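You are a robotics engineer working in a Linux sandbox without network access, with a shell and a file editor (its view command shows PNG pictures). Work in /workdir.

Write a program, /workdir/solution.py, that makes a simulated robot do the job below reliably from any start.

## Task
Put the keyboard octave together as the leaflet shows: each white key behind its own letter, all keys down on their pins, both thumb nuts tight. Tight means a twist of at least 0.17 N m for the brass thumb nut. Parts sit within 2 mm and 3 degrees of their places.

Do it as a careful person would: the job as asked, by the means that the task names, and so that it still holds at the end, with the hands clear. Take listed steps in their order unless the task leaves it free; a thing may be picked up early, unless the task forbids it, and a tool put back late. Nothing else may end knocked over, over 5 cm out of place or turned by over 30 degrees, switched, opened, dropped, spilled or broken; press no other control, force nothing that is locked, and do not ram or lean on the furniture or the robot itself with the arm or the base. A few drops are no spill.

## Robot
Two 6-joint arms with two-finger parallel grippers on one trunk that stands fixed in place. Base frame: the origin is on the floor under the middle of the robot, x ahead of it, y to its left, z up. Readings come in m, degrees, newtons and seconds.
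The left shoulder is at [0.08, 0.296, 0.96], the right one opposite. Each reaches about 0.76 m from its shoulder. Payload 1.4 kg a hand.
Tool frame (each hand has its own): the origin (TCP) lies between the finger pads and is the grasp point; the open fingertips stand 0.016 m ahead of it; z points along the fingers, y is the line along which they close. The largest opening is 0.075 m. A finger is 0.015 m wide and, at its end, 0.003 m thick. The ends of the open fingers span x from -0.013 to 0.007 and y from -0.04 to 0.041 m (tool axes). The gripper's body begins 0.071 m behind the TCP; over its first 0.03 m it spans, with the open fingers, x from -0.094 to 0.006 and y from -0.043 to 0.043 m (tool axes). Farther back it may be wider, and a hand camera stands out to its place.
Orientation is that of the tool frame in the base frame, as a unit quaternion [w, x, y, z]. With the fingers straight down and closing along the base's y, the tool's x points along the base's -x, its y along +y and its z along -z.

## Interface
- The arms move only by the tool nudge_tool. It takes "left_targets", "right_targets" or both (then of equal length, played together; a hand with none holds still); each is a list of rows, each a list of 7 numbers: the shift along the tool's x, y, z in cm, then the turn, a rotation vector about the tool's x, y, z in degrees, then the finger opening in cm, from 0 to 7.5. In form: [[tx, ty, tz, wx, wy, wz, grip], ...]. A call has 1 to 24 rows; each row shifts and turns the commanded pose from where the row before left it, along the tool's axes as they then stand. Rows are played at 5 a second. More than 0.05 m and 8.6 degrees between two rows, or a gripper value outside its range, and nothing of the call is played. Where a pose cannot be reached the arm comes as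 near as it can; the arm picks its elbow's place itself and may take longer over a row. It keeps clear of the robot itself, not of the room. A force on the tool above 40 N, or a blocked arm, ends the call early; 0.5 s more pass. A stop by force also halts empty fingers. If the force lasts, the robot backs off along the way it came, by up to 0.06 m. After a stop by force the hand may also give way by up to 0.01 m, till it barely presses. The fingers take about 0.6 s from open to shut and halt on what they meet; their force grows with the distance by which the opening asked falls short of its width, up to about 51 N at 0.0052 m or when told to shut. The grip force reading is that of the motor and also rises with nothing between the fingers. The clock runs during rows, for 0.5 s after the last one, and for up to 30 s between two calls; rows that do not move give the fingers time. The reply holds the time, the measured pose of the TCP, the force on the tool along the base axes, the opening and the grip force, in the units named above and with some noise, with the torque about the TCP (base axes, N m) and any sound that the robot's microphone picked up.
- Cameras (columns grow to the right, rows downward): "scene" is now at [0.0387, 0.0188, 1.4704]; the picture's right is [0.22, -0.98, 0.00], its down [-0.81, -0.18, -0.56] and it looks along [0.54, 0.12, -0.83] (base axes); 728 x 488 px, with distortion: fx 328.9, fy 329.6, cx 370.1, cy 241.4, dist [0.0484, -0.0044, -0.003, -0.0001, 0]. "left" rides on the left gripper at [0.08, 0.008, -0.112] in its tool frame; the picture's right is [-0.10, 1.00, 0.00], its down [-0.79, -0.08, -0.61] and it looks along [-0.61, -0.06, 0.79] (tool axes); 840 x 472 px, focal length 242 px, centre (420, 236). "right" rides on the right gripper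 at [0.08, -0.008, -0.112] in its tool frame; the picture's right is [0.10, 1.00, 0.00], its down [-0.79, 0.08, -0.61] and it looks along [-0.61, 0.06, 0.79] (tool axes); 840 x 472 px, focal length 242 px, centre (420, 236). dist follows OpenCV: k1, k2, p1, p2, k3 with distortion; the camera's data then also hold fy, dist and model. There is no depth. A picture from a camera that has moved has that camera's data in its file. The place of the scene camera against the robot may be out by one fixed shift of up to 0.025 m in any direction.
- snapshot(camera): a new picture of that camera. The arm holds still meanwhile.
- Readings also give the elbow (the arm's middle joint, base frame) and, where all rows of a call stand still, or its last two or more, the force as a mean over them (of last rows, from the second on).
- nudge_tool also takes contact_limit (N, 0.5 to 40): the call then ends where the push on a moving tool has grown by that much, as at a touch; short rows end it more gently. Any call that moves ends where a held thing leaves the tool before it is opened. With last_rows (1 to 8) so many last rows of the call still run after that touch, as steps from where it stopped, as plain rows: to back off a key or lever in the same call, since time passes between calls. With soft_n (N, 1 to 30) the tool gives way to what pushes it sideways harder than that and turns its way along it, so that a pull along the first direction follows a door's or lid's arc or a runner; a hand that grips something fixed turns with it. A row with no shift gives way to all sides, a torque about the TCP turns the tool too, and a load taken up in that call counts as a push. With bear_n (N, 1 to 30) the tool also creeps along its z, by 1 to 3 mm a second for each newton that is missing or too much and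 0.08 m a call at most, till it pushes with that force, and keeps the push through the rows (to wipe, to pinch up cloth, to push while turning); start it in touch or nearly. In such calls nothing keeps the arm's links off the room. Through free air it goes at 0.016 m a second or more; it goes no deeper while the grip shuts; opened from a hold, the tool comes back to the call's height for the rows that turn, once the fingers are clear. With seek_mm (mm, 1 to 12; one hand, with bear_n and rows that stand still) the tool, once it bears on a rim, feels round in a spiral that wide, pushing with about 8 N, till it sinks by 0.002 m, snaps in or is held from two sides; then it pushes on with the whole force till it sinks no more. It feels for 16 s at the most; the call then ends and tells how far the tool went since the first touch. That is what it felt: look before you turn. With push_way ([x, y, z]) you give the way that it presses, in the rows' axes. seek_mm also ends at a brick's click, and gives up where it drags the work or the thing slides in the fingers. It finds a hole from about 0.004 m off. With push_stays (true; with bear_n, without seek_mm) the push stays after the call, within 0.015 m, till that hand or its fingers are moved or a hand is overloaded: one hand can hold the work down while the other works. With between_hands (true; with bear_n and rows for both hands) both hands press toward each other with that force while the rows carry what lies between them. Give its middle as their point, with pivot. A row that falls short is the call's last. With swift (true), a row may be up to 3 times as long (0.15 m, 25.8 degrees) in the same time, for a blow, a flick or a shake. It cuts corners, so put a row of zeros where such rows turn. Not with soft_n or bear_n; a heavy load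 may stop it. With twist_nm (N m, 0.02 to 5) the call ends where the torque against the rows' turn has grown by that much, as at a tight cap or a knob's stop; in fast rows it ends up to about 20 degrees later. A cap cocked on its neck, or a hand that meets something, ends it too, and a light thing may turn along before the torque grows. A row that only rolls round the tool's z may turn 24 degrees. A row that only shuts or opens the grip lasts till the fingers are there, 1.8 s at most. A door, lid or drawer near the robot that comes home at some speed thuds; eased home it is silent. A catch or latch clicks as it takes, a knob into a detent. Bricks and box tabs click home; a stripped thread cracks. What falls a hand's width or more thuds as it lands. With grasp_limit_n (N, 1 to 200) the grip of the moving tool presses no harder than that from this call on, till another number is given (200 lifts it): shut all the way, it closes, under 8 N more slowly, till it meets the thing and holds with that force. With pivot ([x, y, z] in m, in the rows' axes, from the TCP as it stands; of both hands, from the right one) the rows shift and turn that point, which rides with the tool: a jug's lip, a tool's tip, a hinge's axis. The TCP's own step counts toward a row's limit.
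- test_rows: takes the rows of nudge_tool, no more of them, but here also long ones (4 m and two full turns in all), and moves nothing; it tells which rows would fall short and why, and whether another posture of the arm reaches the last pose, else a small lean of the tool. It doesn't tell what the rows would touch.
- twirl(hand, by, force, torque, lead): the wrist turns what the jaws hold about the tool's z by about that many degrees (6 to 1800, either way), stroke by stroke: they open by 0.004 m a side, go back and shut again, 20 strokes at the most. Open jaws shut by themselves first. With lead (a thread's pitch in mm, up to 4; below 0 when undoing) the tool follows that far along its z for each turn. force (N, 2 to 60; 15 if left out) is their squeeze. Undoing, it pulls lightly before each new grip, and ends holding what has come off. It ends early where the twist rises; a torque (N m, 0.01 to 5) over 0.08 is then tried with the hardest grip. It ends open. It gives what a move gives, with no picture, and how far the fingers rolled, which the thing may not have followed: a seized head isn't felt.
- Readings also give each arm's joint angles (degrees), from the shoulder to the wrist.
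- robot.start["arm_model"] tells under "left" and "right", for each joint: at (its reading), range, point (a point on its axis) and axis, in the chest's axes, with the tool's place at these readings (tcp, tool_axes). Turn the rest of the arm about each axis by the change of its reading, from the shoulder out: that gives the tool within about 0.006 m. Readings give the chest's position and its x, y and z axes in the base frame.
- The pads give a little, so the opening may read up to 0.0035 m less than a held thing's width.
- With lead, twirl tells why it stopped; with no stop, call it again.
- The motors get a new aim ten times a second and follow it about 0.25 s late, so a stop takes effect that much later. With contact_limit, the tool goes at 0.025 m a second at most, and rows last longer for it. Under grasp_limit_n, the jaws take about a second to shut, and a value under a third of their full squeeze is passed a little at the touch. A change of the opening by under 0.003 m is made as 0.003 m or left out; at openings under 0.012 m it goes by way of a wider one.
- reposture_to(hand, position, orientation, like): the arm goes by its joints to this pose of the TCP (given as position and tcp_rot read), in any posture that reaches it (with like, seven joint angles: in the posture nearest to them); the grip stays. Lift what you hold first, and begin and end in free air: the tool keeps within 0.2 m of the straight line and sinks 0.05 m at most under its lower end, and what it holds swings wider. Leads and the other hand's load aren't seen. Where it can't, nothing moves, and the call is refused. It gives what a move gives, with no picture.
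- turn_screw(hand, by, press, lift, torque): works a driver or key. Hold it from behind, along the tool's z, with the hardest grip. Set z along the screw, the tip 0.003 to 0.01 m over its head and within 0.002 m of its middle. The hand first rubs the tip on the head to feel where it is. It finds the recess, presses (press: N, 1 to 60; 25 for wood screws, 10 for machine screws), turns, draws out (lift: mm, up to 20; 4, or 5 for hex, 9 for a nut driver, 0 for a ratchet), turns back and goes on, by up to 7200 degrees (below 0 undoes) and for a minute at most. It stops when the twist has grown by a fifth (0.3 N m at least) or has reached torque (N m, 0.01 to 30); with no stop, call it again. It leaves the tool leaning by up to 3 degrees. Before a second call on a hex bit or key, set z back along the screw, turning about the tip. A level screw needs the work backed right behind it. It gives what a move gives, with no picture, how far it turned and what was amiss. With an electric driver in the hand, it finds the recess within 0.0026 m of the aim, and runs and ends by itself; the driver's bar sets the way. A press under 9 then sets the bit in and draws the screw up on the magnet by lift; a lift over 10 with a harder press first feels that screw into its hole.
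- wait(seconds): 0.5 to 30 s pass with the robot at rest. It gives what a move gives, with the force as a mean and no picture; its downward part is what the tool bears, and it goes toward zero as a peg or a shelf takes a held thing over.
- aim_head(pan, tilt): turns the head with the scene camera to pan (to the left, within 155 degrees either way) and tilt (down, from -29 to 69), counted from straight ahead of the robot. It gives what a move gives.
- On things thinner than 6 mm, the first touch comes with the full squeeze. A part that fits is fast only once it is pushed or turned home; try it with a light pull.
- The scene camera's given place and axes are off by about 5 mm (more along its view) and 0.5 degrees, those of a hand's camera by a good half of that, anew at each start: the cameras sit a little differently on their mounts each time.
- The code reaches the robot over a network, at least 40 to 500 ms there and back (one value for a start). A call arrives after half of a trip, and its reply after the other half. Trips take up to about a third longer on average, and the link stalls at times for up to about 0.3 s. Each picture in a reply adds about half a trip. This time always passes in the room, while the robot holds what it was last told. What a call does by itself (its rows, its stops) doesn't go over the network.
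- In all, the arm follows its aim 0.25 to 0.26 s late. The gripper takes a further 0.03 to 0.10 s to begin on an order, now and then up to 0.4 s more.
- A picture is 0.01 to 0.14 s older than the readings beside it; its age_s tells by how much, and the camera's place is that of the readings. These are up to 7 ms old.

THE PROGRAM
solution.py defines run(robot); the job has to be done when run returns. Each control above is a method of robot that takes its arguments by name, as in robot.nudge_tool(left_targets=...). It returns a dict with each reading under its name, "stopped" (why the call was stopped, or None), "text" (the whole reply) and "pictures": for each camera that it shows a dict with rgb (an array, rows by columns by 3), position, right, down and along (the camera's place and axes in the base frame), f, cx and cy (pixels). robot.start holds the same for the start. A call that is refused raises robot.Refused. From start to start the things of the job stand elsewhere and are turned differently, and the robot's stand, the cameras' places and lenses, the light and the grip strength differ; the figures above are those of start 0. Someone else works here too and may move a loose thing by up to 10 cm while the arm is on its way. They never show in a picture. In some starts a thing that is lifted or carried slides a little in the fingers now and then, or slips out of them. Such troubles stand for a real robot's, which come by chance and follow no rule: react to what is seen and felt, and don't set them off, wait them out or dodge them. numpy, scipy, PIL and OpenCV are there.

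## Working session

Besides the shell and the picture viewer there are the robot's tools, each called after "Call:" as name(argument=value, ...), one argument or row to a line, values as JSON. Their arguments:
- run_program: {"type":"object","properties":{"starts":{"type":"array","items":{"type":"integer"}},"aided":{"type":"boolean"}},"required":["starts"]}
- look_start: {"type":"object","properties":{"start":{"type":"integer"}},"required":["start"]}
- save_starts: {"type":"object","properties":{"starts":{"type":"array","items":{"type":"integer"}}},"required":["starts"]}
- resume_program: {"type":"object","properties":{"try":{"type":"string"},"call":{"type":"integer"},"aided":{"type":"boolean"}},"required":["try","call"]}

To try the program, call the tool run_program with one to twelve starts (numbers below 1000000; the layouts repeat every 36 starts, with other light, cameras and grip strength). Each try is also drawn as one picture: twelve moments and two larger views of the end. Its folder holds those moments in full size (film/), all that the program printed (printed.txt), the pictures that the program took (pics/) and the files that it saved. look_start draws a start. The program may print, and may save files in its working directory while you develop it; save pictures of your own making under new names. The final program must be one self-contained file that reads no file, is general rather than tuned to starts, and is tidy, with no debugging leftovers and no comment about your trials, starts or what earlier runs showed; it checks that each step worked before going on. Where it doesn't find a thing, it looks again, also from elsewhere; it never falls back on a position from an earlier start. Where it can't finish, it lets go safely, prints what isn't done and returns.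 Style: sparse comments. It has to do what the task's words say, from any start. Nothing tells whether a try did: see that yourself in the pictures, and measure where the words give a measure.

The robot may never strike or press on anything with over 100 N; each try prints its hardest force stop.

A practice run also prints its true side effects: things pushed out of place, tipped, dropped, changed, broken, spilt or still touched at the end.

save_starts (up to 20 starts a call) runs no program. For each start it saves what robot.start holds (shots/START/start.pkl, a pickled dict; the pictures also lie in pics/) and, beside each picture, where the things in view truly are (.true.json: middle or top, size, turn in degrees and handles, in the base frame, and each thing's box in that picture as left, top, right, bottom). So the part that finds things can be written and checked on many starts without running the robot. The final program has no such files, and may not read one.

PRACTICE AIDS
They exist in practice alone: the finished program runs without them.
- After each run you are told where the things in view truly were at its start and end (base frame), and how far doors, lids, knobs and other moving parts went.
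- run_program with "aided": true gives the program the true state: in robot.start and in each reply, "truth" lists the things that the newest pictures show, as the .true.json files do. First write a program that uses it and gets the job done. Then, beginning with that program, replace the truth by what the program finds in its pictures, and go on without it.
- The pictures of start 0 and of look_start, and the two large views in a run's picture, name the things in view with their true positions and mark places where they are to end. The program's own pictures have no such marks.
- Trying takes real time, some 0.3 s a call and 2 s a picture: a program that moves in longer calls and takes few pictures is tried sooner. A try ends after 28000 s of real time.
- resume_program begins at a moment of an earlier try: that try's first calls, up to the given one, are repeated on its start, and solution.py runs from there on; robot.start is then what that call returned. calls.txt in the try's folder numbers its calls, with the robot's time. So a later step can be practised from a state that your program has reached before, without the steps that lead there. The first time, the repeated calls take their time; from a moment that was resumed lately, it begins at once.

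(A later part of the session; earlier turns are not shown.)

```bash
cd /workdir; wc -l src/*.py; cat solution.py; cat src/j_job.py
```

```text
  172 src/a_geo.py
  126 src/b_shapes.py
  266 src/c_vis.py
   92 src/d_kin.py
  232 src/e_arm.py
  110 src/f_see.py
  249 src/g_plan.py
  226 src/h_map.py
  528 src/j_job.py
 2001 total
exec(open('/workdir/dev/main.py').read())
def run(robot):
    job=reshape(restore(robot,'/workdir/runs/022_start0/ck0684.pkl')); G.n=742; G.limit=742+260
    sh=S.shift; b=job.bench
    for h in job.hands: h.read(robot.start)
    h=job.hands[1]; h.parked=False; h.grip=60; h.resume(); b.mount(); job.survey()
    def screw(h,seat):
        G.seat=seat; hole=(0,0,0); h.fix=h.frame_fix
        sp=h.span(seat,h.grasp); say('span',sp[0],sp[-1]); sp=np.linspace(sp[0],sp[-1],int((sp[0]-sp[-1])/15.9)+2)
        h.thread(seat@S.turn(z=sp[0])); G.seat=seat
        yaw=lambda: S.heading(S.inv(seat)@h.pose@S.inv(h.grasp.pose))
        h.squeeze(0,12); z=2
        for k in range(16):
            t0=time.time()
            h.stroke(seat@sh(z=z),sp[1:]); say('turned lag %.2f'%(yaw()-sp[-1]),h.force,h.moment,h.reply[h.name+'_grip_force'])
            big=abs(h.moment[2])
            h.squeeze(34); h.held=None
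            h.stroke(seat@sh(z=z+.5),sp[-2::-1])
            z=h.inspect('nut',seat@sh(z=z))[2,3]+z
            h.settle(seat@sh(z=z)@S.turn(z=sp[0])@h.grasp.pose,S.TIP,(1.5,1.5,1.2,2,2,5),tries=3)
            h.squeeze(0); say('z %.2f open %.1f real %.0f'%(z,h.opening,time.time()-t0),h.moment); z-=.3
            if big>.25 or (z<-.2 and k>12): break
        save(job)
        h.squeeze(0,200); y0=yaw()
        for a in np.arange(1,41)*2.5:
            q=h.joints(seat@sh(z=z)@S.turn(z=y0-a)@h.grasp.pose); way=np.sign(h.joints(seat@sh(z=z)@S.turn(z=y0-a-3)@h.grasp.pose)-q)
            h.play([h.lead(q,way)]*2); say('aim %.1f went %.2f'%(a,y0-yaw()),h.force,h.moment)
            if a%15==0:
                f=h.fix; h.sight(); say('frame turned',S.heading(h.fix@S.inv(f))); h.fix=f
            if abs(h.moment[2])>1.3: break
        h.relax(); say(h.moment); h.squeeze(36); h.inspect('nut',seat)
        raise SystemExit
    S.Hand.screw=screw
    def work():
        try: job.fit_next(); job.fit_next()
        except SystemExit: pass
    guarded(work)


# ---------------------------------------------------------------- the job

TIP = np.array([6.0, 0.0, 17.0])
PARKED = np.array([-78.0, 6.0, 92.0, 70.0, 90.0, 0.0])
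OUTLOOKS = [(-30, 0, 150, 0, 15, 75), (-50, 40, 130, -25, 25, 30), (-60, -40, 130, 25, 5, 75), (-20, 20, 125, -10, 35, 14),
            (-70, 0, 170, 40, 10, 50), (-50, 0, 130, -40, 10, 75)]
IN_HAND = np.r_[2.0, 0.5, 2.0, np.radians([0.5, 2.0, 0.5])]
DETOURS = [(0, 0), (0, 0), (-0.9, 0), (0.9, 0), (0, 0.8), (0, -0.8), (-1.8, 0), (1.8, 0), (-1, 1), (1, -1), (-1, -1), (1, 1)]
ON_STUDS = ("cheek", "rail", "nut")
SWEEPS = [(90, 6), (0, 6), (60, 8), (120, 8), (90, 8)]
OUTWARD = 0.7  # mm by which a stud lies farther out than it seems when only the keys beside it show


class Mislaid(Trouble):
    """A thing is not where it was thought to be."""


def fitting(kind):
    """The part's first hole, a point at its other end, the heights at which these meet something,
    and the height at which the fingers let go."""
    if kind == "cheek":
        return (0, 0, 0), (DOWEL_X - STUD_X, 0, 0), STUD_TOP - BOARD, 18.5, 8.0
    if kind == "rail":
        return (-STUD_Y, 0, 0), (STUD_Y, 0, 0), STUD_TOP - CHEEK_TOP, STUD_TOP - CHEEK_TOP, 3.0
    if kind == "nut":
        return (0, 0, 0), (0, 0, 0), STUD_TOP - RAIL_TOP, 0.0, 0.0
    return (0, 0, 0), (-75 if kind == "black" else -120, 0, 0), PIN_TOP - FELT, 16.0, 6.8 if kind == "F" else 0.5


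class Hand(Arm):
    """An arm at work on the bench."""

    def __init__(self, robot, name, bench):
        super().__init__(robot, name)
        self.bench, self.parked, self.frame_fix = bench, False, EYE
        self.target = self.held = self.grasp = self.origin = None

    def points(self):
        out = hand_points(self, max(self.opening, self.grip))
        return out if self.held is None else np.vstack([out, apply(self.held.local, hull_points(self.held.kind))])

    def travel(self, goal):
        """Goes to a pose or to joint readings, raised by the shoulder as far as it takes to clear everything."""
        end = goal if goal.ndim == 1 else self.joints(goal, 1.0)
        if end is None:
            raise Trouble(f"the {self.name} arm can't reach its goal")
        relief, points, lift = self.bench.relief(), self.points(), np.zeros(6)
        way = np.linspace(self.q, end, 30)
        while lift[1] > -24 and relief.room(np.array([self.model(q + lift) for q in way]), points, 2).min() < 10:
            lift[1] -= 1.5
        self.parked = False
        self.swing(*([way[0] + lift, end + lift, end] if lift.any() else [end]))
        self.check_hold()

    def park(self):
        if not self.parked:
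            self.swing(self.q - [0, np.clip((980 - self.pose[2, 3]) / 8, 0, 22), 0, 0, 0, 0], PARKED)
            self.parked = True

    def widest(self, goal, openings):
        """The first of these openings at which the hand has room at a pose."""
        relief = self.bench.relief(self.target)
        return next((o for o in openings if relief.room(goal[None], hand_points(self, o + 3))[0] > 0), openings[-1])

    def calibrate(self):
        """Learns the errors of the arm and its camera from pictures of the fingers and the bare frame."""
        frame, shots, sights, agreeing = self.bench.frame, [], [], 0
        centre = frame.world[:3, 3]
        bearing = np.degrees(np.arctan2(*(centre - self.chain.points[0])[1::-1]))
        for x, y, z, yaw, tilt, opening in OUTLOOKS:
            goals = (shift(*centre) @ turn(z=0.6 * bearing) @ shift(x - back, y, z) @ grip_axes(yaw, tilt) for back in range(0, 300, 20))
            end = next((q for q in map(self.joints, goals) if q is not None), None)
            if end is not None:
                self.grip, self.parked = opening, False
                self.swing(end)
                shots.append((*self.look((20, 4)), self.q, self.opening))
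        if len(shots) < 4:
            raise Trouble("the frame is out of reach")
        fit_mount(self, [(shot[0], shot[4]) for shot in shots])
        for view, tool, hand, q, _ in shots:
            tool.local = tool.prior = self.model(q)
            find_hand(view, tool, frame, [hand], (17, 3.2) if len(sights) < 2 else (5, 1.2))
            fit([(view, [frame], [hand])], (2, 1.5, 1.5))
            if frame.score > 0.7:
                sights.append((q, tool))
                agreeing = fit_arm(self, sights)
        self.park()
        if agreeing < 4:
            raise Mislaid(f"the {self.name} camera doesn't make out the frame")

    def locate(self, part, reach):
        """Looks at a part on the table and ties the arm's model to it."""
        view, tool, hand = self.look()
        tool.sigma, expected, others, found = None, part.middle, self.bench.things(part), []
        spans = [(reach, 1.25)] * 2 + [(0, 0)] * 3 + [(0.6 * reach * (part.kind != "nut"), 1.2)]
        for flip in [EYE] + [reversal(part.kind)] * (part.kind == "black" and reach > 5):
            seen = Part(part.kind, part.local @ flip)
            seen.sigma = np.r_[8, 8, 0.3 * reach + 1, np.radians([0.4, 0.4, 8])]
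            find(view, seen, [], [hand] + [o for o in others if o is self.bench.frame], spans)
            found.append(seen)
        seen = max(found, key=lambda item: item.score)
        if seen.score < 0.6 or seen.seen < 12:
            self.bench.doubts.append(expected)
            raise Mislaid(f"the {describe(part.kind)} is not where it was")
        error = expected - seen.middle
        self.fix, part.local = shift(*error) @ self.fix, shift(*error) @ seen.local
        if part.kind in LETTERS and view.shows(apply(seen.world, [(DOT_X, 0, 17)]), [hand])[0]:
            if LETTERS[hue_misses(view, seen, LETTERS).argmin()] != part.kind:
                raise Mislaid(f"the {describe(part.kind)} has another key's dot")
        return seen is found[0]

    def pick(self, part, grasp):
        """Takes a part from the table. It is False if the part turns out to lie the other way round."""
        goal, self.fix, self.target = part.world @ grasp.pose, EYE, part
        self.grip = self.widest(shift(z=35) @ goal, [60, 45, grasp.width + 12])
        self.travel(shift(z=40) @ goal)
        if not self.locate(part, 15):
            return False
        self.grip = self.widest(part.world @ grasp.pose, grasp.width + np.array([20, 15, 10]))
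        self.move(shift(z=max(16, 32 - grasp.tip)) @ part.world @ grasp.pose, pace=15)
        self.locate(part, 4)
        goal = part.world @ grasp.pose
        self.move(shift(z=12) @ goal, goal, pace=8)
        self.settle(goal, TIP, (2, 1.5, 0.9, 1.5, 1.5, 1.5), tries=6)
        self.squeeze(0)
        x, _, z = (inv(self.pose @ inv(grasp.pose)) @ part.world)[:3, 3]
        self.bench.loose.remove(part)
        self.held, self.grasp = Part(part.kind, inv(grasp.pose) @ shift(x, 0, z)), grasp
        self.origin = part.world, self.fix
        self.check_hold()
        self.move(shift(z=30) @ self.pose, pace=12)
        self.held.merit = 1.0
        self.find_held(*self.look())
        return True

    def check_hold(self):
        if self.held is not None and abs(self.opening + 1 - self.grasp.width) > 3:
            kind, self.held = self.held.kind, None
            raise Mislaid(f"the {describe(kind)} is not between the fingers")

    def find_held(self, view, tool, hand):
        """Finds how the part lies in the fingers, and searches if it has slid."""
        self.check_hold()
        held, sigma, found, screens = self.held, tool.sigma, [], [hand, self.bench.frame]
        held.parent, held.sigma, tool.sigma = tool, IN_HAND, None
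        x, _, z, _, pitch, _ = twist(self.grasp.pose @ held.local)
        start = inv(self.grasp.pose) @ untwist(np.array([x, 0, z, 0, pitch, 0]))
        for reach, handicap in ((0, 0), (6, 0.035), (22, 0.08)):
            held.local = held.prior = start
            if reach:
                find(view, held, [], screens, [(reach, 1.25), (0, 0), (0.6 * reach, 1.5), (0, 0), (reach, 2), (0, 0)])
            else:
                fit([(view, [held], screens)], (3, 2, 1.5))
            found.append((held.score - handicap, held.local, held.prior))
            if reach and max(found, key=lambda item: item[0])[0] > 0.85 * held.merit:
                break
        held.score, held.local, held.prior = max(found, key=lambda item: item[0])
        held.merit, tool.sigma = max(held.score, 0.9 * held.merit), sigma
        if held.score < 0.45:
            raise Trouble(f"the {describe(held.kind)} can't be made out in the fingers")

    def let_go(self):
        self.relax()
        self.squeeze(self.grasp.width + 5)
        self.held = None
        self.move(shift(z=36) @ self.pose, pace=10)

    def set_down(self, place):
        kind = self.held.kind
        self.travel(shift(z=35) @ place @ inv(self.held.local))
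        self.find_held(*self.look())
        local = self.held.local
        self.move(shift(z=12) @ place @ inv(local), pace=10)
        self.settle(shift(z=12) @ place @ inv(local), apply(local, middle_of(kind)), (2, 2, 3, 1, 1, 1), tries=5)
        self.move(shift(z=-4) @ place @ inv(local), pace=5, learn=False)
        lying = self.pose @ local
        self.bench.loose.append(Part(kind, shift(*lying[:2, 3], TABLE) @ turn(z=heading(lying))))
        self.let_go()

    def put_back(self):
        """Takes the held part straight up, and lays it where it came from."""
        self.check_hold()
        self.move(shift(z=np.clip(TABLE + 85 - (self.pose @ self.held.local)[2, 3], 1, 70)) @ self.pose, pace=8)
        place, self.fix = self.origin
        self.set_down(place)

    def drag(self, part, first, last):
        """Draws a part nearer with the shut fingers on its top."""
        self.grip, self.fix, self.target = 50, EYE, part
        spot = apply(inv(part.world) @ first, TIP)
        self.travel(shift(z=30) @ first)
        self.locate(part, 15)
        first = shift(*apply(part.world, spot) - apply(first, TIP)) @ first
        self.squeeze(0)
        self.move(shift(z=6) @ first, pace=10)
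        self.settle(shift(z=6) @ first, TIP, (2, 2, 2, 3, 3, 3), tries=5)
        self.move(shift(z=-8) @ first, pace=6, learn=False)
        self.follow([self.joints(shift(z=-8) @ between(first, last, s), 0.0) for s in paces(first, last, 10, True)], learn=False)
        self.move(shift(z=35) @ self.pose, pace=12)

    def sight(self, wide=False, screens=()):
        """Looks at the frame and what is held, and ties the arm's model to the frame."""
        view, tool, hand = self.look((4.0, 0.8) if wide else (2.0, 0.4))
        frame, guess, found = self.bench.frame, tool.local, []
        screens = [hand, *screens] + ([] if self.held is None else [Node(self.held.local, self.held.shape, tool, margin=1.0)])
        for reach in (0, 7.5, 15)[wide:]:
            seen = Node(frame.world, frame.shape, sigma=np.r_[3, 3, 3, np.radians([0.5, 0.5, 1])])
            tool.local, tool.sigma, sigma = guess, None, tool.sigma
            if reach:
                find(view, seen, [], screens, [(reach, 1.25), (reach, 1.25), (4, 2), (0, 0), (0, 0), (reach / 6, 1.2)])
            tool.local = tool.prior = frame.world @ inv(seen.world) @ guess
            tool.sigma, bodies = sigma, self.bench.bodies()
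            fit([(view, bodies, screens)], (4, 2.5, 1.5, 1.5))
            found.append((np.average([b.score for b in bodies], weights=[b.seen + 0.01 for b in bodies]), tool.local))
            if found[-1][0] > (0.78 if reach else 0.87):
                break
        frame.score, tool.local = max(found, key=lambda item: item[0])
        if frame.score < 0.6:
            raise Mislaid("the frame is not where it was")
        self.frame_fix = self.fix = tool.local @ inv(self.pose) @ self.fix
        if self.held is not None:
            self.find_held(view, tool, hand)
        return view, hand

    def align(self, place, point, scale, glide=False, rounds=5):
        """Brings a point of the held part to where it is when the part has this pose."""
        for _ in range(rounds):
            goal, at = place @ inv(self.held.local), apply(self.held.local, point)
            if np.abs(self.miss(goal, at, scale, glide)[0]).max() < 1.3:
                return
            if np.abs(self.miss(goal, at, (3, 3, 4, 2.5, 2.5, 2.5))[0]).max() > 1:
                self.move(goal, pace=6, learn=False)
            self.settle(goal, at, scale, glide, 2 * rounds)
            self.sight()

    def spot(self, point, seat):
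        """How far a point of the held part is from its place."""
        return apply(inv(seat) @ self.pose @ self.held.local, point) - point

    def work_down(self, place, hole, end=None):
        """Lowers the held part to a pose, and sweeps it about under a light push while one of its holes catches."""
        swings = []
        for angle, size in SWEEPS:
            goal = place @ inv(self.held.local)
            self.move(goal, *[swing @ goal for swing in swings], pace=2.5, learn=False)
            self.sight()
            if self.spot(hole, place)[2] > 2.8:
                swing = shift(*turn(z=angle)[:3, 0] * size)
            elif end is not None and self.spot(end, place)[2] > 2.8:
                swing = shift(*place[:3, 0] * (angle % 90 - 15) / 15) @ about(apply(place, hole), turn(z=size / 3))
            else:
                return True
            swings = [swing, inv(swing), EYE]
        return False

    def thread(self, seat):
        """Gets the held part's first hole over its pin."""
        kind = self.held.kind
        hole, _, meets, _, _ = fitting(kind)
        lean = about(hole, turn(y=-3.0 * (kind == "rail")))
        self.fix = self.frame_fix
        self.travel(seat @ shift(z=meets + 14) @ lean @ inv(self.held.local))
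        self.sight(wide=True)
        for x, y in DETOURS:
            arc, touch = self.arc(apply(self.held.local, hole)), seat @ shift(x, y, meets) @ lean
            self.align(shift(*arc * 3 / arc[2]) @ touch, hole, (0.5, 0.42, 1.2, 1.2, 1.2, 0.7), True)
            self.dip(apply(self.held.local, hole), seat[2, 3] + meets - 3)
            if kind in ON_STUDS:
                self.work_down(shift(z=-5) @ touch, hole)
            else:
                if self.spot(hole, seat)[2] < meets - 0.8:
                    self.lower(shift(z=-5) @ touch @ inv(self.held.local), apply(self.held.local, hole), 1.5, 6)
                self.sight()
            spot = self.spot(hole, seat)
            if spot[2] < meets - 2.5 and np.abs(spot[:2]).max() < 4:
                return
            self.move(shift(z=4.5) @ touch @ inv(self.held.local), pace=5, learn=False)
            self.sight()
        raise Trouble(f"the {describe(kind)} doesn't go onto its pin")

    def seat(self, seat):
        """Turns the threaded part about its pin till it is in line, and lowers it."""
        kind = self.held.kind
        hole, end, _, meets, rest = fitting(kind)
        length, ledge = end[0] - hole[0], SHANK_TOP - (inv(self.bench.frame.world) @ seat)[2, 3]
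        lean = shift(z=-8) @ about(hole, turn(y=-2.4)) if kind == "rail" else EYE
        for side in (0, 0, 0.7, -0.7, 1.4, -1.4):
            if kind == "cheek" and self.spot(hole, seat)[2] > ledge - 2.5 and not self.work_down(seat @ shift(z=ledge - 5), hole):
                continue
            x, y, _ = np.clip(self.spot(hole, seat), -1.2, 1.2) * (kind != "rail")
            lined = seat @ shift(x, y) @ about(hole, turn(z=np.degrees((side - y) / length)))
            if self.spot(end, seat)[2] > meets - 2.5 or kind not in ON_STUDS:
                self.align(lined @ shift(z=meets + 2.5) @ lean, hole, (1.6, 1.0, 1.5, 1.3, 1.0, np.degrees(0.5 / abs(length))), rounds=3)
            if kind in ON_STUDS:
                heights = [h for h in [meets - 6] + [ledge - 6.5] * (kind == "rail") if h < self.spot(end, seat)[2] - 2]
                if not all(self.work_down(lined @ shift(z=height), hole, end) for height in heights):
                    continue
            self.lower(lined @ shift(z=rest) @ inv(self.held.local), apply(self.held.local, hole))
            self.sight()
            if max(self.spot(hole, seat)[2], self.spot(end, seat)[2]) < max(rest + 3, 7.5):
                return
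        raise Trouble(f"the {describe(kind)} doesn't go down")

    def inspect(self, kind, seat):
        """The pose of a fitted part against its seat."""
        part = Part(kind, seat)
        part.sigma = np.r_[1, 1, 4, np.radians([1, 3, 1])]
        view, hand = self.sight(screens=[Node(seat, part.shape, margin=3.0)])
        find(view, part, [self.bench.frame], [hand], [(0, 0), (0, 0), (10, 1), (0, 0), (5, 1), (0, 0)])
        if part.score < 0.5:
            raise Mislaid(f"the {describe(kind)} is not on its seat")
        return inv(seat) @ part.world

    def press(self, place, tilt):
        """Pushes down on a spot with the shut fingers."""
        goal = place @ finger_pose(0, 0, 0, 0, tilt)
        self.squeeze(0)
        self.move(shift(z=16) @ goal, pace=12)
        self.settle(shift(z=16) @ goal, TIP, (2, 1, 2, 3, 3, 3), tries=6)
        self.move(shift(z=-16) @ goal, pace=5, learn=False)
        self.move(shift(z=36) @ goal, pace=12)

    def insert(self, seat):
        kind, grasp = self.held.kind, self.grasp
        hole, end = fitting(kind)[:2]
        aimed = seat @ shift(y=OUTWARD * (kind == "cheek") * np.sign((inv(self.bench.frame.world) @ seat)[1, 3]))
        self.thread(aimed)
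        self.seat(aimed)
        self.let_go()
        for attempt in range(4):
            self.squeeze(60)
            lying = self.inspect(kind, seat)
            heights = apply(lying, [hole, end])[:, 2]
            if heights.max() < 1.2 + 0.7 * attempt:
                return
            spot = np.add(hole, np.subtract(end, hole) * (0.3 if heights[0] > heights[1] else 0.6))
            self.press(seat @ shift(*spot[:2], np.vstack(SHAPES[kind].corners)[:, 2].max()), grasp.tilt)
        raise Trouble(f"the {describe(kind)} stays up")

    def span(self, seat, grasp):
        """The widest range of turns about a stud that the hand can make with this grasp, from its counterclockwise end."""
        turns = np.arange(100, -101, -5)
        tools = np.array([seat @ turn(z=a) @ grasp.pose for a in turns])
        free = np.minimum(self.slack(tools), self.slack(shift(z=30) @ tools)) > 6
        free &= self.bench.relief().room(shift(z=12) @ tools, hand_points(self, grasp.width + 12)) > 0
        runs = np.split(turns, np.nonzero(np.diff(free))[0] + 1)[int(not free[0])::2]
        return max(runs, key=len, default=turns[:0])

    def stroke(self, seat, turns, **options):
        self.move(*[seat @ turn(z=a) @ self.grasp.pose for a in turns], pace=36, learn=False, **options)

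    def pull_frame(self, goal):
        """Slides the bare frame to a pose, holding it by two of its front pins."""
        frame, self.fix = self.bench.frame, self.frame_fix
        grasp = pinch(self, [frame.world, goal])[1]
        self.grip = 62
        self.travel(shift(z=45) @ frame.world @ grasp.pose)
        self.sight(wide=True)
        self.move(shift(z=14) @ frame.world @ grasp.pose, pace=10)
        self.sight()
        self.move(frame.world @ grasp.pose, pace=6)
        self.settle(frame.world @ grasp.pose, TIP, (1.5, 1.5, 0.8, 2, 2, 1.5))
        self.squeeze(0)
        if abs(self.opening + 1 - grasp.width) < 3:
            self.haul(goal @ inv(frame.world) @ self.pose)
        self.squeeze(62)
        self.move(shift(z=45) @ self.pose, pace=12)


def pinch(arm, places):
    """The cost and the grasp with which an arm holds the frame best at all these places."""
    grasps = [Grasp(-48.5, FELT + 1.8, tilt, 50.6) for tilt in range(8, 50, 4)]
    return min(((strain(arm, np.array(places) @ g.pose, g.width).max() + g.cost, g) for g in grasps), key=lambda item: item[0])


def describe(kind):
    return {"black": "black key", "cheek": "cheek block", "rail": "stop rail", "nut": "thumb nut"}.get(kind, f"key {kind}")


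class Job:
    def __init__(self, robot):
        self.robot, self.bench = robot, Bench()
        self.hands = [Hand(robot, name, self.bench) for name in ("left", "right")]

    def only(self, hand):
        for other in self.hands:
            if other is not hand:
                other.park()
        return hand

    def scene(self):
        picture = self.robot.snapshot(camera="scene")["pictures"]["scene"]
        return View(picture, Node(self.bench.head_fix @ camera_pose(picture)))

    def survey(self):
        """Finds the frame and the parts anew."""
        bench, (pan, tilt) = self.bench, self.robot.start["head pan, tilt"]
        self.only(None)
        bench.loose = []
        for aside in (0, 15, -15):
            if aside:
                self.robot.aim_head(pan=pan + aside, tilt=tilt)
            chart = Chart(self.scene())
            if not bench.find_frame(chart):
                continue
            first = bench.table is None
            if first:
                bench.level(chart.view, [bench.frame])
                bench.find_table(chart)
            bench.find_parts(chart)
            if first:
                bench.level(chart.view, bench.things(bench.leaflet))
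                bench.find_table(chart)
                bench.find_ground(chart)
            if not bench.missing():
                break
        if aside:
            self.robot.aim_head(pan=pan, tilt=tilt)
        if bench.table is None:
            raise Trouble("the frame is not to be seen")

    def calibrate(self, hand):
        before = self.bench.frame.world
        self.only(hand).calibrate()
        if not self.bench.find_frame(Chart(self.scene())) or np.linalg.norm((self.bench.frame.world - before)[:3, 3]) > 4:
            raise Mislaid("the frame has been moved")
        return True

    def carry(self, part, leg, seat):
        """Does one leg of a part's way. It is True once the part is fitted."""
        _, hand, grasp, part.local, place = leg
        if not self.only(hand).pick(part, grasp):
            return False
        if place is not None:
            hand.set_down(place)
            return False
        options = seat @ alike(part.kind)
        seat = options[strain(hand, options @ grasp.pose, grasp.width).argmin()]
        if part.kind == "nut":
            hand.screw(seat)
        else:
            hand.insert(seat)
        self.bench.mount()
        return True

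    def fit_next(self):
        bench = self.bench
        _, kind, seat = bench.todo[0]
        seat, legs = bench.frame.world @ seat, []
        parts = sorted((part for part in bench.loose if part.kind == kind), key=lambda part: part.middle[0])
        if not parts:
            raise Mislaid(f"no {describe(kind)} is to be seen")
        planners = [Planner(self.hands, kind, bench.relief(part), bench.ground) for part in parts]
        for part, planner in zip(parts, planners):
            leg = planner.carry(part.world, seat)
            legs += [(part, leg)] if leg else []
            if leg and leg[0] < 4:
                break
        if legs:
            return self.carry(*min(legs, key=lambda item: item[1][0]), seat)
        for part, planner in zip(parts, planners):
            way = planner.drag(part.world)
            if way:
                self.only(way[0]).drag(part, *way[1:])
                self.survey()
                return False
        raise Trouble(f"the {describe(kind)} is out of reach")

    def fetch_frame(self):
        """Clears a lane and draws the frame within easy reach of both arms."""
        bench, options = self.bench, []
        here = bench.frame.world
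        for x in np.r_[np.arange(450.0, here[0, 3] - 15, 6.0), here[0, 3]]:
            goal = Part("frame", shift(x - here[0, 3]) @ here)
            lane = widen(Relief.patch(np.vstack([apply(t, goal.shape.corners[0]) for t in (here, goal.world)])), 6)
            blockers = [p for p in bench.loose if x < here[0, 3] and Relief.sample(lane, p.world[None], hull_points(p.kind))[0].any()]
            if x == here[0, 3] or bench.table[footprint(goal)].all():
                options.append((((x - 440) / 25) ** 2 + 2 * len(blockers), goal, lane, blockers))
        for _, goal, lane, blockers in sorted(options, key=lambda option: option[0]):
            for part in sorted(blockers, key=lambda item: item.kind != "rail")[:1]:
                seat = next(seat for _, kind, seat in bench.todo if kind == part.kind)
                planner = Planner(self.hands, part.kind, bench.relief(part, [goal]), bench.ground & ~widen(lane, 6), True)
                leg = planner.carry(part.world, goal.world @ seat, bench.relief(part))
                if leg:
                    return self.carry(part, leg, None)
            if not blockers:
                if goal.world[0, 3] == here[0, 3]:
                    return True
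                self.only(min(self.hands, key=lambda hand: pinch(hand, [here, goal.world])[0])).pull_frame(goal.world)
                self.survey()
                return bench.frame.world[0, 3] < goal.world[0, 3] + 12

    def recover(self):
        for hand in self.hands:
            if hand.held is not None:
                hand.put_back()
            elif not hand.parked:
                hand.squeeze(max(hand.grip, hand.opening + 6))
                hand.move(shift(z=40) @ hand.pose, pace=12)
        self.survey()

    def persist(self, step, *arguments):
        """Repeats a step till it is done, and looks round again after each trouble."""
        troubles = 0
        for _ in range(16):
            try:
                if step(*arguments):
                    return
            except Trouble as trouble:
                troubles += 1
                if troubles > 5:
                    raise
                print(f"Looking again: {trouble}.")
                self.recover()
        raise Trouble("a step doesn't come to an end")

    def prepare(self):
        self.survey()
        for hand in self.hands:
            self.persist(self.calibrate, hand)
        self.persist(self.fetch_frame)

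    def assemble(self):
        while self.bench.todo:
            self.persist(self.fit_next)
        self.only(None)
```

```bash
cd /workdir; cat src/e_arm.py; cat dev/main.py
```

```text
MOUNTS = {"left": (79.79, 7.67, -110.8, -28.44, -31.38, 91.77), "right": (80.11, -7.82, -110.6, -30.57, -27.71, 81.12)}
FRICTION = np.array([0.4, 1.5, 1.0, 1.1, 0.85, 0.75])  # degrees by which a moving joint trails its aim
SHAKE = np.array([0.13, 0.05, 0.05, 0.05, 0.05, 0.05])  # degrees by which a small step may be out
CHOICES = [np.nonzero([n >> i & 1 for i in range(6)])[0] for n in range(1, 64)]


class Stopped(Trouble):
    """The robot ended a move early."""


def between(a, b, share):
    return a @ untwist(twist(inv(a) @ b) * share)


def paces(a, b, pace, ease):
    """Shares of the way between two poses, one for each row."""
    step = inv(a) @ b
    count = int(max(np.linalg.norm(step[:3, 3]), 4.5 * angle_of(step)) / pace) + 1
    return np.r_[np.arange(1.0, count), count - np.array([0.45, 0.12, 0.0] if ease else [0.0])] / count


class Arm:
    """One arm with the model of its errors. Its poses are true ones, in the world that the cameras see."""

    def __init__(self, robot, name):
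        start = robot.start
        self.robot, self.name = robot, name
        chest = pose(np.array(start["chest position"]) * 1000, np.array(start["chest axes"]).T)
        self.chain = Chain(start["arm_model"][name], chest)
        self.mount = untwist(np.r_[MOUNTS[name][:3], np.radians(MOUNTS[name][3:])])
        self.offsets, self.base, self.fix = np.zeros(6), EYE, EYE
        self.read(start)
        self.aim, self.grip, self.load = self.q.copy(), 75.0, np.zeros(6)
        self.lags = np.c_[np.zeros(6), FRICTION, np.zeros(6)]
        self.doubt = np.array([np.diag([0.5, 0.3, 0.3 * (0 < i < 4)]) ** 2 for i in range(6)])
        self.stick = np.full((6, 2), 0.25)

    def read(self, reply):
        name = self.name
        q = np.array(reply[name + "_joint angles"])[JOINTS]
        read = read_pose(reply[name + "_position"], reply[name + "_tcp_rot"])
        tool, points, _ = self.chain.links(q)
        weights = np.r_[np.full(3, 1 / 0.05), np.full(3, 1 / np.radians(0.05))]
        miss = np.r_[read[:3, 3] - tool[:3, 3], rotvec(read[:3, :3] @ tool[:3, :3].T)] * weights
        jac = self.chain.rates(q) * weights[:, None]
        self.q = q + np.linalg.solve(jac.T @ jac + np.eye(6) / 0.035 ** 2, jac.T @ miss)
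        self.opening, self.reply = reply[name + "_opening"] * 1000, reply
        self.force, self.moment = np.array(reply[name + "_force"]), np.array(reply[name + "_moment"])

    def model(self, q):
        return self.fix @ self.base @ self.chain.forward(q + self.offsets)

    @property
    def pose(self):
        return self.model(self.q)

    def joints(self, goal, slack=4.0):
        """The joint readings at which the tool has this pose, or None if it is out of easy reach."""
        q = self.chain.solve(inv(self.fix @ self.base) @ goal)
        if q is None:
            return None
        return q - self.offsets if self.chain.slack(q - self.offsets) > slack else None

    def slack(self, goals):
        return self.chain.slack(self.chain.guess(inv(self.fix @ self.base) @ goals) - self.offsets)

    def rates(self, point):
        back = self.fix @ self.base
        rates = self.chain.rates(self.q + self.offsets, apply(inv(back), point))
        return np.vstack([back[:3, :3] @ rates[:3], back[:3, :3] @ rates[3:]])

    def features(self, q, way):
        reach = np.linalg.norm((self.chain.forward(q)[:3, 3] - self.chain.points[0])[:2])
        return np.c_[np.ones(6), way * np.ones(6), np.full(6, (reach - 400) / 100)]

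    def lead(self, q, way=0.0):
        """The aim that brings the joints to q against gravity and friction, coming this way."""
        return q + self.load + (self.lags * self.features(q, way)).sum(1)

    def call(self, control, **arguments):
        reply = getattr(self.robot, control)(**arguments)
        self.read(reply)
        return reply

    def rows(self, start, end):
        step = twist(inv(self.chain.forward(start)) @ self.chain.forward(end))
        count = int(max(np.linalg.norm(step[:3]) / 49, np.degrees(np.linalg.norm(step[3:])) / 8.5)) + 1
        if count == 1:
            return [[*step[:3] / 10, *np.degrees(step[3:]), self.grip / 10]]
        stops = np.linspace(start, end, count + 1)
        return [row for a, b in zip(stops, stops[1:]) for row in self.rows(a, b)]

    def play(self, aims, **options):
        rows = np.array([row for a, b in zip([self.aim, *aims], aims) for row in self.rows(a, b)])
        for part in np.array_split(rows, (len(rows) + 23) // 24):
            reply = self.call("nudge_tool", **{self.name + "_targets": part.tolist()}, **options)
            if reply["stopped"] or "out of reach" in reply["text"]:
                self.resume()
                raise Stopped(f"the {self.name} arm stopped ({reply['stopped'] or 'out of reach'})")
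        self.aim = aims[-1]

    def resume(self):
        """Makes the aim known again after the robot has changed it."""
        self.load = np.zeros(6)
        self.aim = self.lead(self.q)
        t = self.chain.forward(self.aim)
        self.call("reposture_to", hand=self.name, position=(t[:3, 3] / 1000).tolist(),
                  orientation=np.roll(Rotation.from_matrix(t[:3, :3]).as_quat(), 1).tolist(),
                  like=self.reply[self.name + "_joint angles"])

    def squeeze(self, opening, force=None):
        self.grip = float(np.clip(opening, 0, 75))
        self.play([self.aim] * 3, **({} if force is None else {"grasp_limit_n": force}))

    def follow(self, path, learn=True, **options):
        """Leads the joints through these readings, and learns how far they trail."""
        way, last, aims = np.zeros(6), self.q, []
        for q in path:
            way, last = np.clip(way + (q - last) / 0.3, -1, 1), q
            aims.append(self.lead(q, way))
        self.play(aims + aims[-1:] + [self.lead(last)], **options)
        for i, x in enumerate(self.features(last, way)):
            if learn and abs(way[i]) == 1:
                gain = self.doubt[i] @ x / (x @ self.doubt[i] @ x + 0.3 ** 2)
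                self.lags[i] += gain * np.clip(last[i] - self.q[i], -1.5, 1.5)
                self.doubt[i] += np.diag([0.06, 0.02, 0.0]) ** 2 - np.outer(gain, x @ self.doubt[i])

    def path(self, goals, pace):
        out, here = [], self.pose
        for goal in goals:
            out += [self.joints(between(here, goal, share), 1.0) for share in paces(here, goal, pace, goal is goals[-1])]
            here = goal
        if any(q is None for q in out):
            raise Trouble(f"the {self.name} arm can't reach along its way")
        return out

    def move(self, *goals, pace=30.0, **options):
        """Goes through these poses along straight lines."""
        self.follow(self.path(goals, pace), **options)

    def swing(self, *stops, pace=34.0):
        """Goes through these joint readings, easing into each."""
        path = [self.q]
        for q in stops:
            first = path[-1]
            path += [first + (q - first) * share for share in paces(self.model(first), self.model(q), pace, True)]
        self.follow(path[1:])

    def haul(self, goal, pace=8.0):
        """Goes to a pose against a load, and then lets the joints go slack."""
        path = self.path([goal], pace)
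        for q in path + path[-1:]:
            self.follow([q], learn=False)
            self.load = np.clip(self.load + 0.6 * (q - self.q), -9, 9)
        self.relax()

    def relax(self):
        self.load = np.zeros(6)
        self.play([self.lead(self.q)] * 2)

    def arc(self, point):
        """How a point of the tool moves for each degree of the shoulder."""
        return self.rates(apply(self.pose, point))[:3, 1]

    def dip(self, point, floor):
        """Brings a point of the tool to a height with the shoulder alone, so that it keeps to a known arc."""
        q = self.q.copy()
        for _ in range(3):
            q[1] += (floor - apply(self.pose, point)[2]) / self.arc(point)[2]
            self.follow(np.linspace(self.q, q, 5)[1:], learn=False)
            if apply(self.pose, point)[2] < floor + 1.0:
                return True
        return False

    def lower(self, goal, point, spare=1.0, push=9.0):
        """Goes down to a pose, and aims deeper by up to push while a point of the tool stays above it."""
        extra = 0.0
        while True:
            self.move(shift(z=-extra) @ goal, pace=5.0, learn=False)
            short = (apply(self.pose, point) - apply(goal, point))[2]
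            if short < spare or extra >= push:
                return short < spare
            extra = min(extra + max(short, 2.0), push)

    def step(self, change):
        """Moves joints by small angles, with a short pulse of their aims that breaks the friction."""
        way, before = np.sign(change), self.q
        side = (np.arange(6), (way > 0).astype(int))
        pulse = self.lead(before, way) + way * (self.stick[side] + np.minimum(np.abs(change) / 0.55, 1.0 + np.abs(change)))
        self.play([self.lead(before)] * int(np.abs(self.lead(before) - self.aim).max() > 0.3) + [pulse, self.lead(before + change)])
        moved = (self.q - before) * way
        short = np.where(moved < 0.03, np.minimum(np.abs(change), 0.2) + 0.1, np.abs(change) - moved)
        self.stick[side] = np.clip(self.stick[side] + np.abs(way) * np.clip(short, -0.35, 0.35), -0.6, 1.3)

    def miss(self, goal, point, scale, glide=False):
        """How far a point of the tool is from its goal in units of scale, and what the joints do about it.

        With glide, the level part is what will be left after a dip."""
        here, weights = self.pose, np.diag(1 / np.r_[scale[:3], np.radians(scale[3:])])
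        miss = np.r_[apply(goal, point) - apply(here, point), rotvec(goal[:3, :3] @ here[:3, :3].T)]
        rates = self.rates(apply(here, point))
        if glide:
            weights[:2, 2] = -np.diag(weights)[:2] * rates[:2, 1] / rates[2, 1]
        return weights @ miss, weights @ rates

    def correct(self, miss, jac):
        """One step against a miss, with those joints that promise the least error."""
        noise, options = (jac ** 2).sum(0), []
        for chosen in CHOICES:
            part, change = jac[:, chosen], np.zeros(6)
            change[chosen] = np.linalg.solve(part.T @ part + np.diag(noise[chosen]) * 0.02, part.T @ miss)
            cost = ((miss - jac @ change) ** 2).sum() + noise[chosen] @ (SHAKE[chosen] ** 2 + (0.15 * change[chosen]) ** 2)
            options.append((cost, change))
        change = min(options, key=lambda option: option[0])[1]
        self.step(change * min(1.0, 1.5 / np.abs(change).max()))

    def settle(self, goal, point, scale, glide=False, tries=12):
        """Steps till a point of the tool is within scale (mm and degrees, world axes) of its goal."""
        for _ in range(tries):
            miss, jac = self.miss(goal, point, scale, glide)
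            if np.abs(miss).max() < 1:
                break
            self.correct(miss, jac)
        self.stick = 0.25 + 0.8 * (self.stick - 0.25)

    def look(self, sigma=(2.0, 0.4)):
        """A picture of the hand camera, the node of the tool and the node of the hand that hides things."""
        tool = Node(self.pose, sigma=spread(*sigma))
        picture = self.robot.snapshot(camera=self.name)["pictures"][self.name]
        return View(picture, Node(self.mount, parent=tool)), tool, Node(EYE, hand_shape(self.opening), tool, margin=1.5)
import sys,glob,types,pickle,time,os,traceback
os.environ['OMP_NUM_THREADS']='1'
sys.path.insert(0,'/workdir/dev')
S=types.ModuleType('sol'); sys.modules['sol']=S
for _f in sorted(glob.glob('/workdir/src/*.py')): exec(compile(open(_f).read(),_f,'exec'),S.__dict__)
import numpy as np, cv2
from lib0 import Log
np.set_printoptions(suppress=True,linewidth=220,precision=2)
_src=open('/workdir/dev/dv.py').read(); exec(_src[_src.index('def tw('):_src.index('def sheet(')],S.__dict__); tw=S.tw
class G: n=0; t=0; depth=0; out=None; last=None; seat=None; t0=time.time(); pics=True; job=None; fr=None
def say(*a):
    if G.out is None: G.out=open('trace.txt','a')
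    print('%4d %4.0f'%(G.n,G.t),' '*G.depth,*a,file=G.out,flush=True)
class L2(Log):
    def put(s,name,kw,r):
        Log.put(s,name,kw,r); G.n+=name!='start'; G.t=r.get('t',G.t)
        if r.get('stopped'): say('STOPPED',r['stopped'])
        for line in r.get('text','').splitlines():
            if any(w in line.lower() for w in ('sound','heard','out of reach')): say('TEXT',line[:200])
_fit=S.fit
def fit(scenes,*a):
    G.last=scenes[0]
    if len(scenes[0][1])>1 or getattr(scenes[0][1][0],'shape',None) is S.SHAPES['frame']: G.fr=scenes[0]
    return _fit(scenes,*a)
S.fit=fit
def overlay(tag):
    if G.pics and G.last:
        sc=G.last
        if tag.startswith('sight') and G.fr is not sc and G.fr[0] is sc[0]: sc=(sc[0],list(G.fr[1])+list(sc[1])[:len(sc[1])==1 and hasattr(sc[1][0],'kind')],sc[2][:1])
        e=S.Edges(*sc); e.search(1.5)
        if len(e.uv)>3: cv2.imwrite('d%04d_%s.jpg'%(G.n,tag),S.draw(e,2,flip=G.last[0].size[0]>800),[1,88])
def wrapm(cls,name,before=None,after=None,pic=False):
    f=getattr(cls,name)
    def g(self,*a,**k):
        if before: say(name,before(self,*a,**k))
        G.depth+=1; n=G.n
        try: r=f(self,*a,**k)
        except Exception as e:
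            G.depth-=1; say(name,'RAISED',repr(e))
            if pic: overlay(name+'X')
            raise
        G.depth-=1
        if after:
            x=after(self,r,*a,**k)
            if x is not None: say(name+'=',x)
        if pic: overlay(name)
        return r
    setattr(cls,name,g)
def rel(h): return '' if h.held is None or G.seat is None else '%s'%tw(S.inv(G.seat)@h.pose@h.held.local)
def P(p): return '%s(%d,%d,%d)%.2f'%(p.kind,*p.middle[:2],S.heading(p.world),p.merit)
def setseat(h,seat): G.seat=seat; return h.held.kind
def setfix(h,*a): G.fix=h.fix; return ''
H,J=S.Hand,S.Job
wrapm(J,'survey',None,lambda j,r:'frame %s %.2f '%(tw(j.bench.frame.world)[[0,1,5]],j.bench.frame.score)+' '.join(map(P,j.bench.loose))+' missing %s'%j.bench.missing())
wrapm(J,'carry',lambda j,part,leg,seat:'%s %s cost %.1f tilt %d at %s -> %s'%(P(part),leg[1].name,leg[0],leg[2].tilt,S.apply(leg[2].pose,S.TIP).round(),None if leg[4] is None else tw(leg[4])[[0,1,5]].round()),lambda j,r,*a:'%s real %.0f'%(r,time.time()-G.t0))
wrapm(H,'calibrate',None,lambda h,r:'%s off %s base %s'%(h.name,h.offsets,tw(h.base)))
wrapm(H,'locate',None,lambda h,r,part,reach:'%.2f/%d fix %s yaw %.1f'%(G.last[1][0].score,G.last[1][0].seen,h.fix[:3,3],S.heading(part.world)),True)
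wrapm(H,'pick',None,lambda h,r,*a:r and 'open %.1f score %.2f in hand %s'%(h.opening,h.held.score,tw(h.grasp.pose@h.held.local)),True)
wrapm(H,'thread',setseat)
wrapm(H,'seat',lambda h,*s:'')
wrapm(H,'sight',None,lambda h,r,*a,**k:'%s fr %.2f'%(rel(h),h.bench.frame.score)+('' if h.held is None else ' held %.2f %s'%(h.held.score,tw(h.grasp.pose@h.held.local)[[0,2,4]])),True)
for m in("dip","lower"): wrapm(S.Arm,m,None,lambda h,r,*a,**k:'%s %s'%(r,rel(h)) if h.held is not None else None)
wrapm(H,'inspect',None,lambda h,r,*a:'%s %.2f'%(tw(r),G.last[1][0].score),True)
for m in('press','drag','pull_frame','set_down'): wrapm(H,m,lambda h,*a:h.name)
wrapm(S.Arm,'haul',lambda h,g:'open %.1f'%h.opening,lambda h,r,g:tw(S.inv(g)@h.pose))
def save(job):
    r=job.robot
    for o in [job]+job.hands: o.robot=None
    keep=[h.reply for h in job.hands]
    for h in job.hands: h.reply={k:v for k,v in h.reply.items() if k!='pictures'}
    pickle.dump((job,G.n),open('ck%04d.pkl'%G.n,'wb'))
    for o in [job]+job.hands: o.robot=r
    say('checkpoint',G.n,len(job.bench.todo))
def restore(robot,path):
    job,G.n=pickle.load(open(path,'rb')); r=L2(robot)
    for o in [job]+job.hands: o.robot=r
    return job
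_p=J.persist
def persist(self,*a): _p(self,*a); save(self)
J.persist=persist
def guarded(f):
    try: f()
    except Exception as e: say(traceback.format_exc()); print('ENDED',repr(e))
def reshape(job):
    b=job.bench; b.frame.shape=S.frame_shape()
    for k,s in b.fitted: b.frame.shape.join(S.SHAPES[k],s)
    for p in b.loose: p.shape=S.SHAPES[p.kind]
    return job
_c=S.Arm.call
def call(self,*a,**k):
    if G.n>G.limit: raise SystemError('call limit')
    return _c(self,*a,**k)
S.Arm.call=call; G.limit=1e9
def record(name):
    f=getattr(H,name)
    def g(self,*a,**k):
        try: return f(self,*a,**k)
        finally:
            b=self.bench
            pickle.dump(dict(n=G.n,what=name,tool=self.pose,mount=self.mount,open=self.opening,frame=b.frame.world,fitted=list(b.fitted),loose=[(q.kind,q.world) for q in b.loose],
                held=None if self.held is None else (self.held.kind,self.held.local),grasp=self.grasp and self.grasp.pose,width=self.grasp and self.grasp.width,hand=self.name,seat=G.seat,score=(b.frame.score,self.held and self.held.score)),open('views.pkl','ab'))
    setattr(H,name,g)
for _n in('sight','locate','pick'): record(_n)
def views(run,base=0):
    from lib0 import load
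    d=glob.glob('/workdir/runs/%03d_*'%run)[0]; L=load(run); f=open(d+'/views.pkl','rb'); out=[]
    while 1:
        try: o=pickle.load(f)
        except EOFError: return out
        ps=list(L[o['n']-base][2]['pictures'].values()) if o['n']-base<len(L) else []
        if ps and ps[0]['file']: o['p']=ps[0]; out.append(o)
def scene_of(o):
    tool=S.Node(o['tool']); v=S.View(dict(o['p'],rgb=cv2.imread(o['p']['file'])[:,:,::-1].copy()),S.Node(o['mount'],parent=tool))
    fr=S.Part('frame',o['frame']); fr.shape=S.frame_shape()
    for k,s in o['fitted']: fr.shape.join(S.SHAPES[k],s)
    return v,tool,S.Node(S.EYE,S.hand_shape(o['open']),tool,margin=1.5),fr
wrapm(H,'work_down',lambda h,p,*a:'%.1f'%(S.inv(G.seat)@p)[2,3],lambda h,r,*a:r)
```

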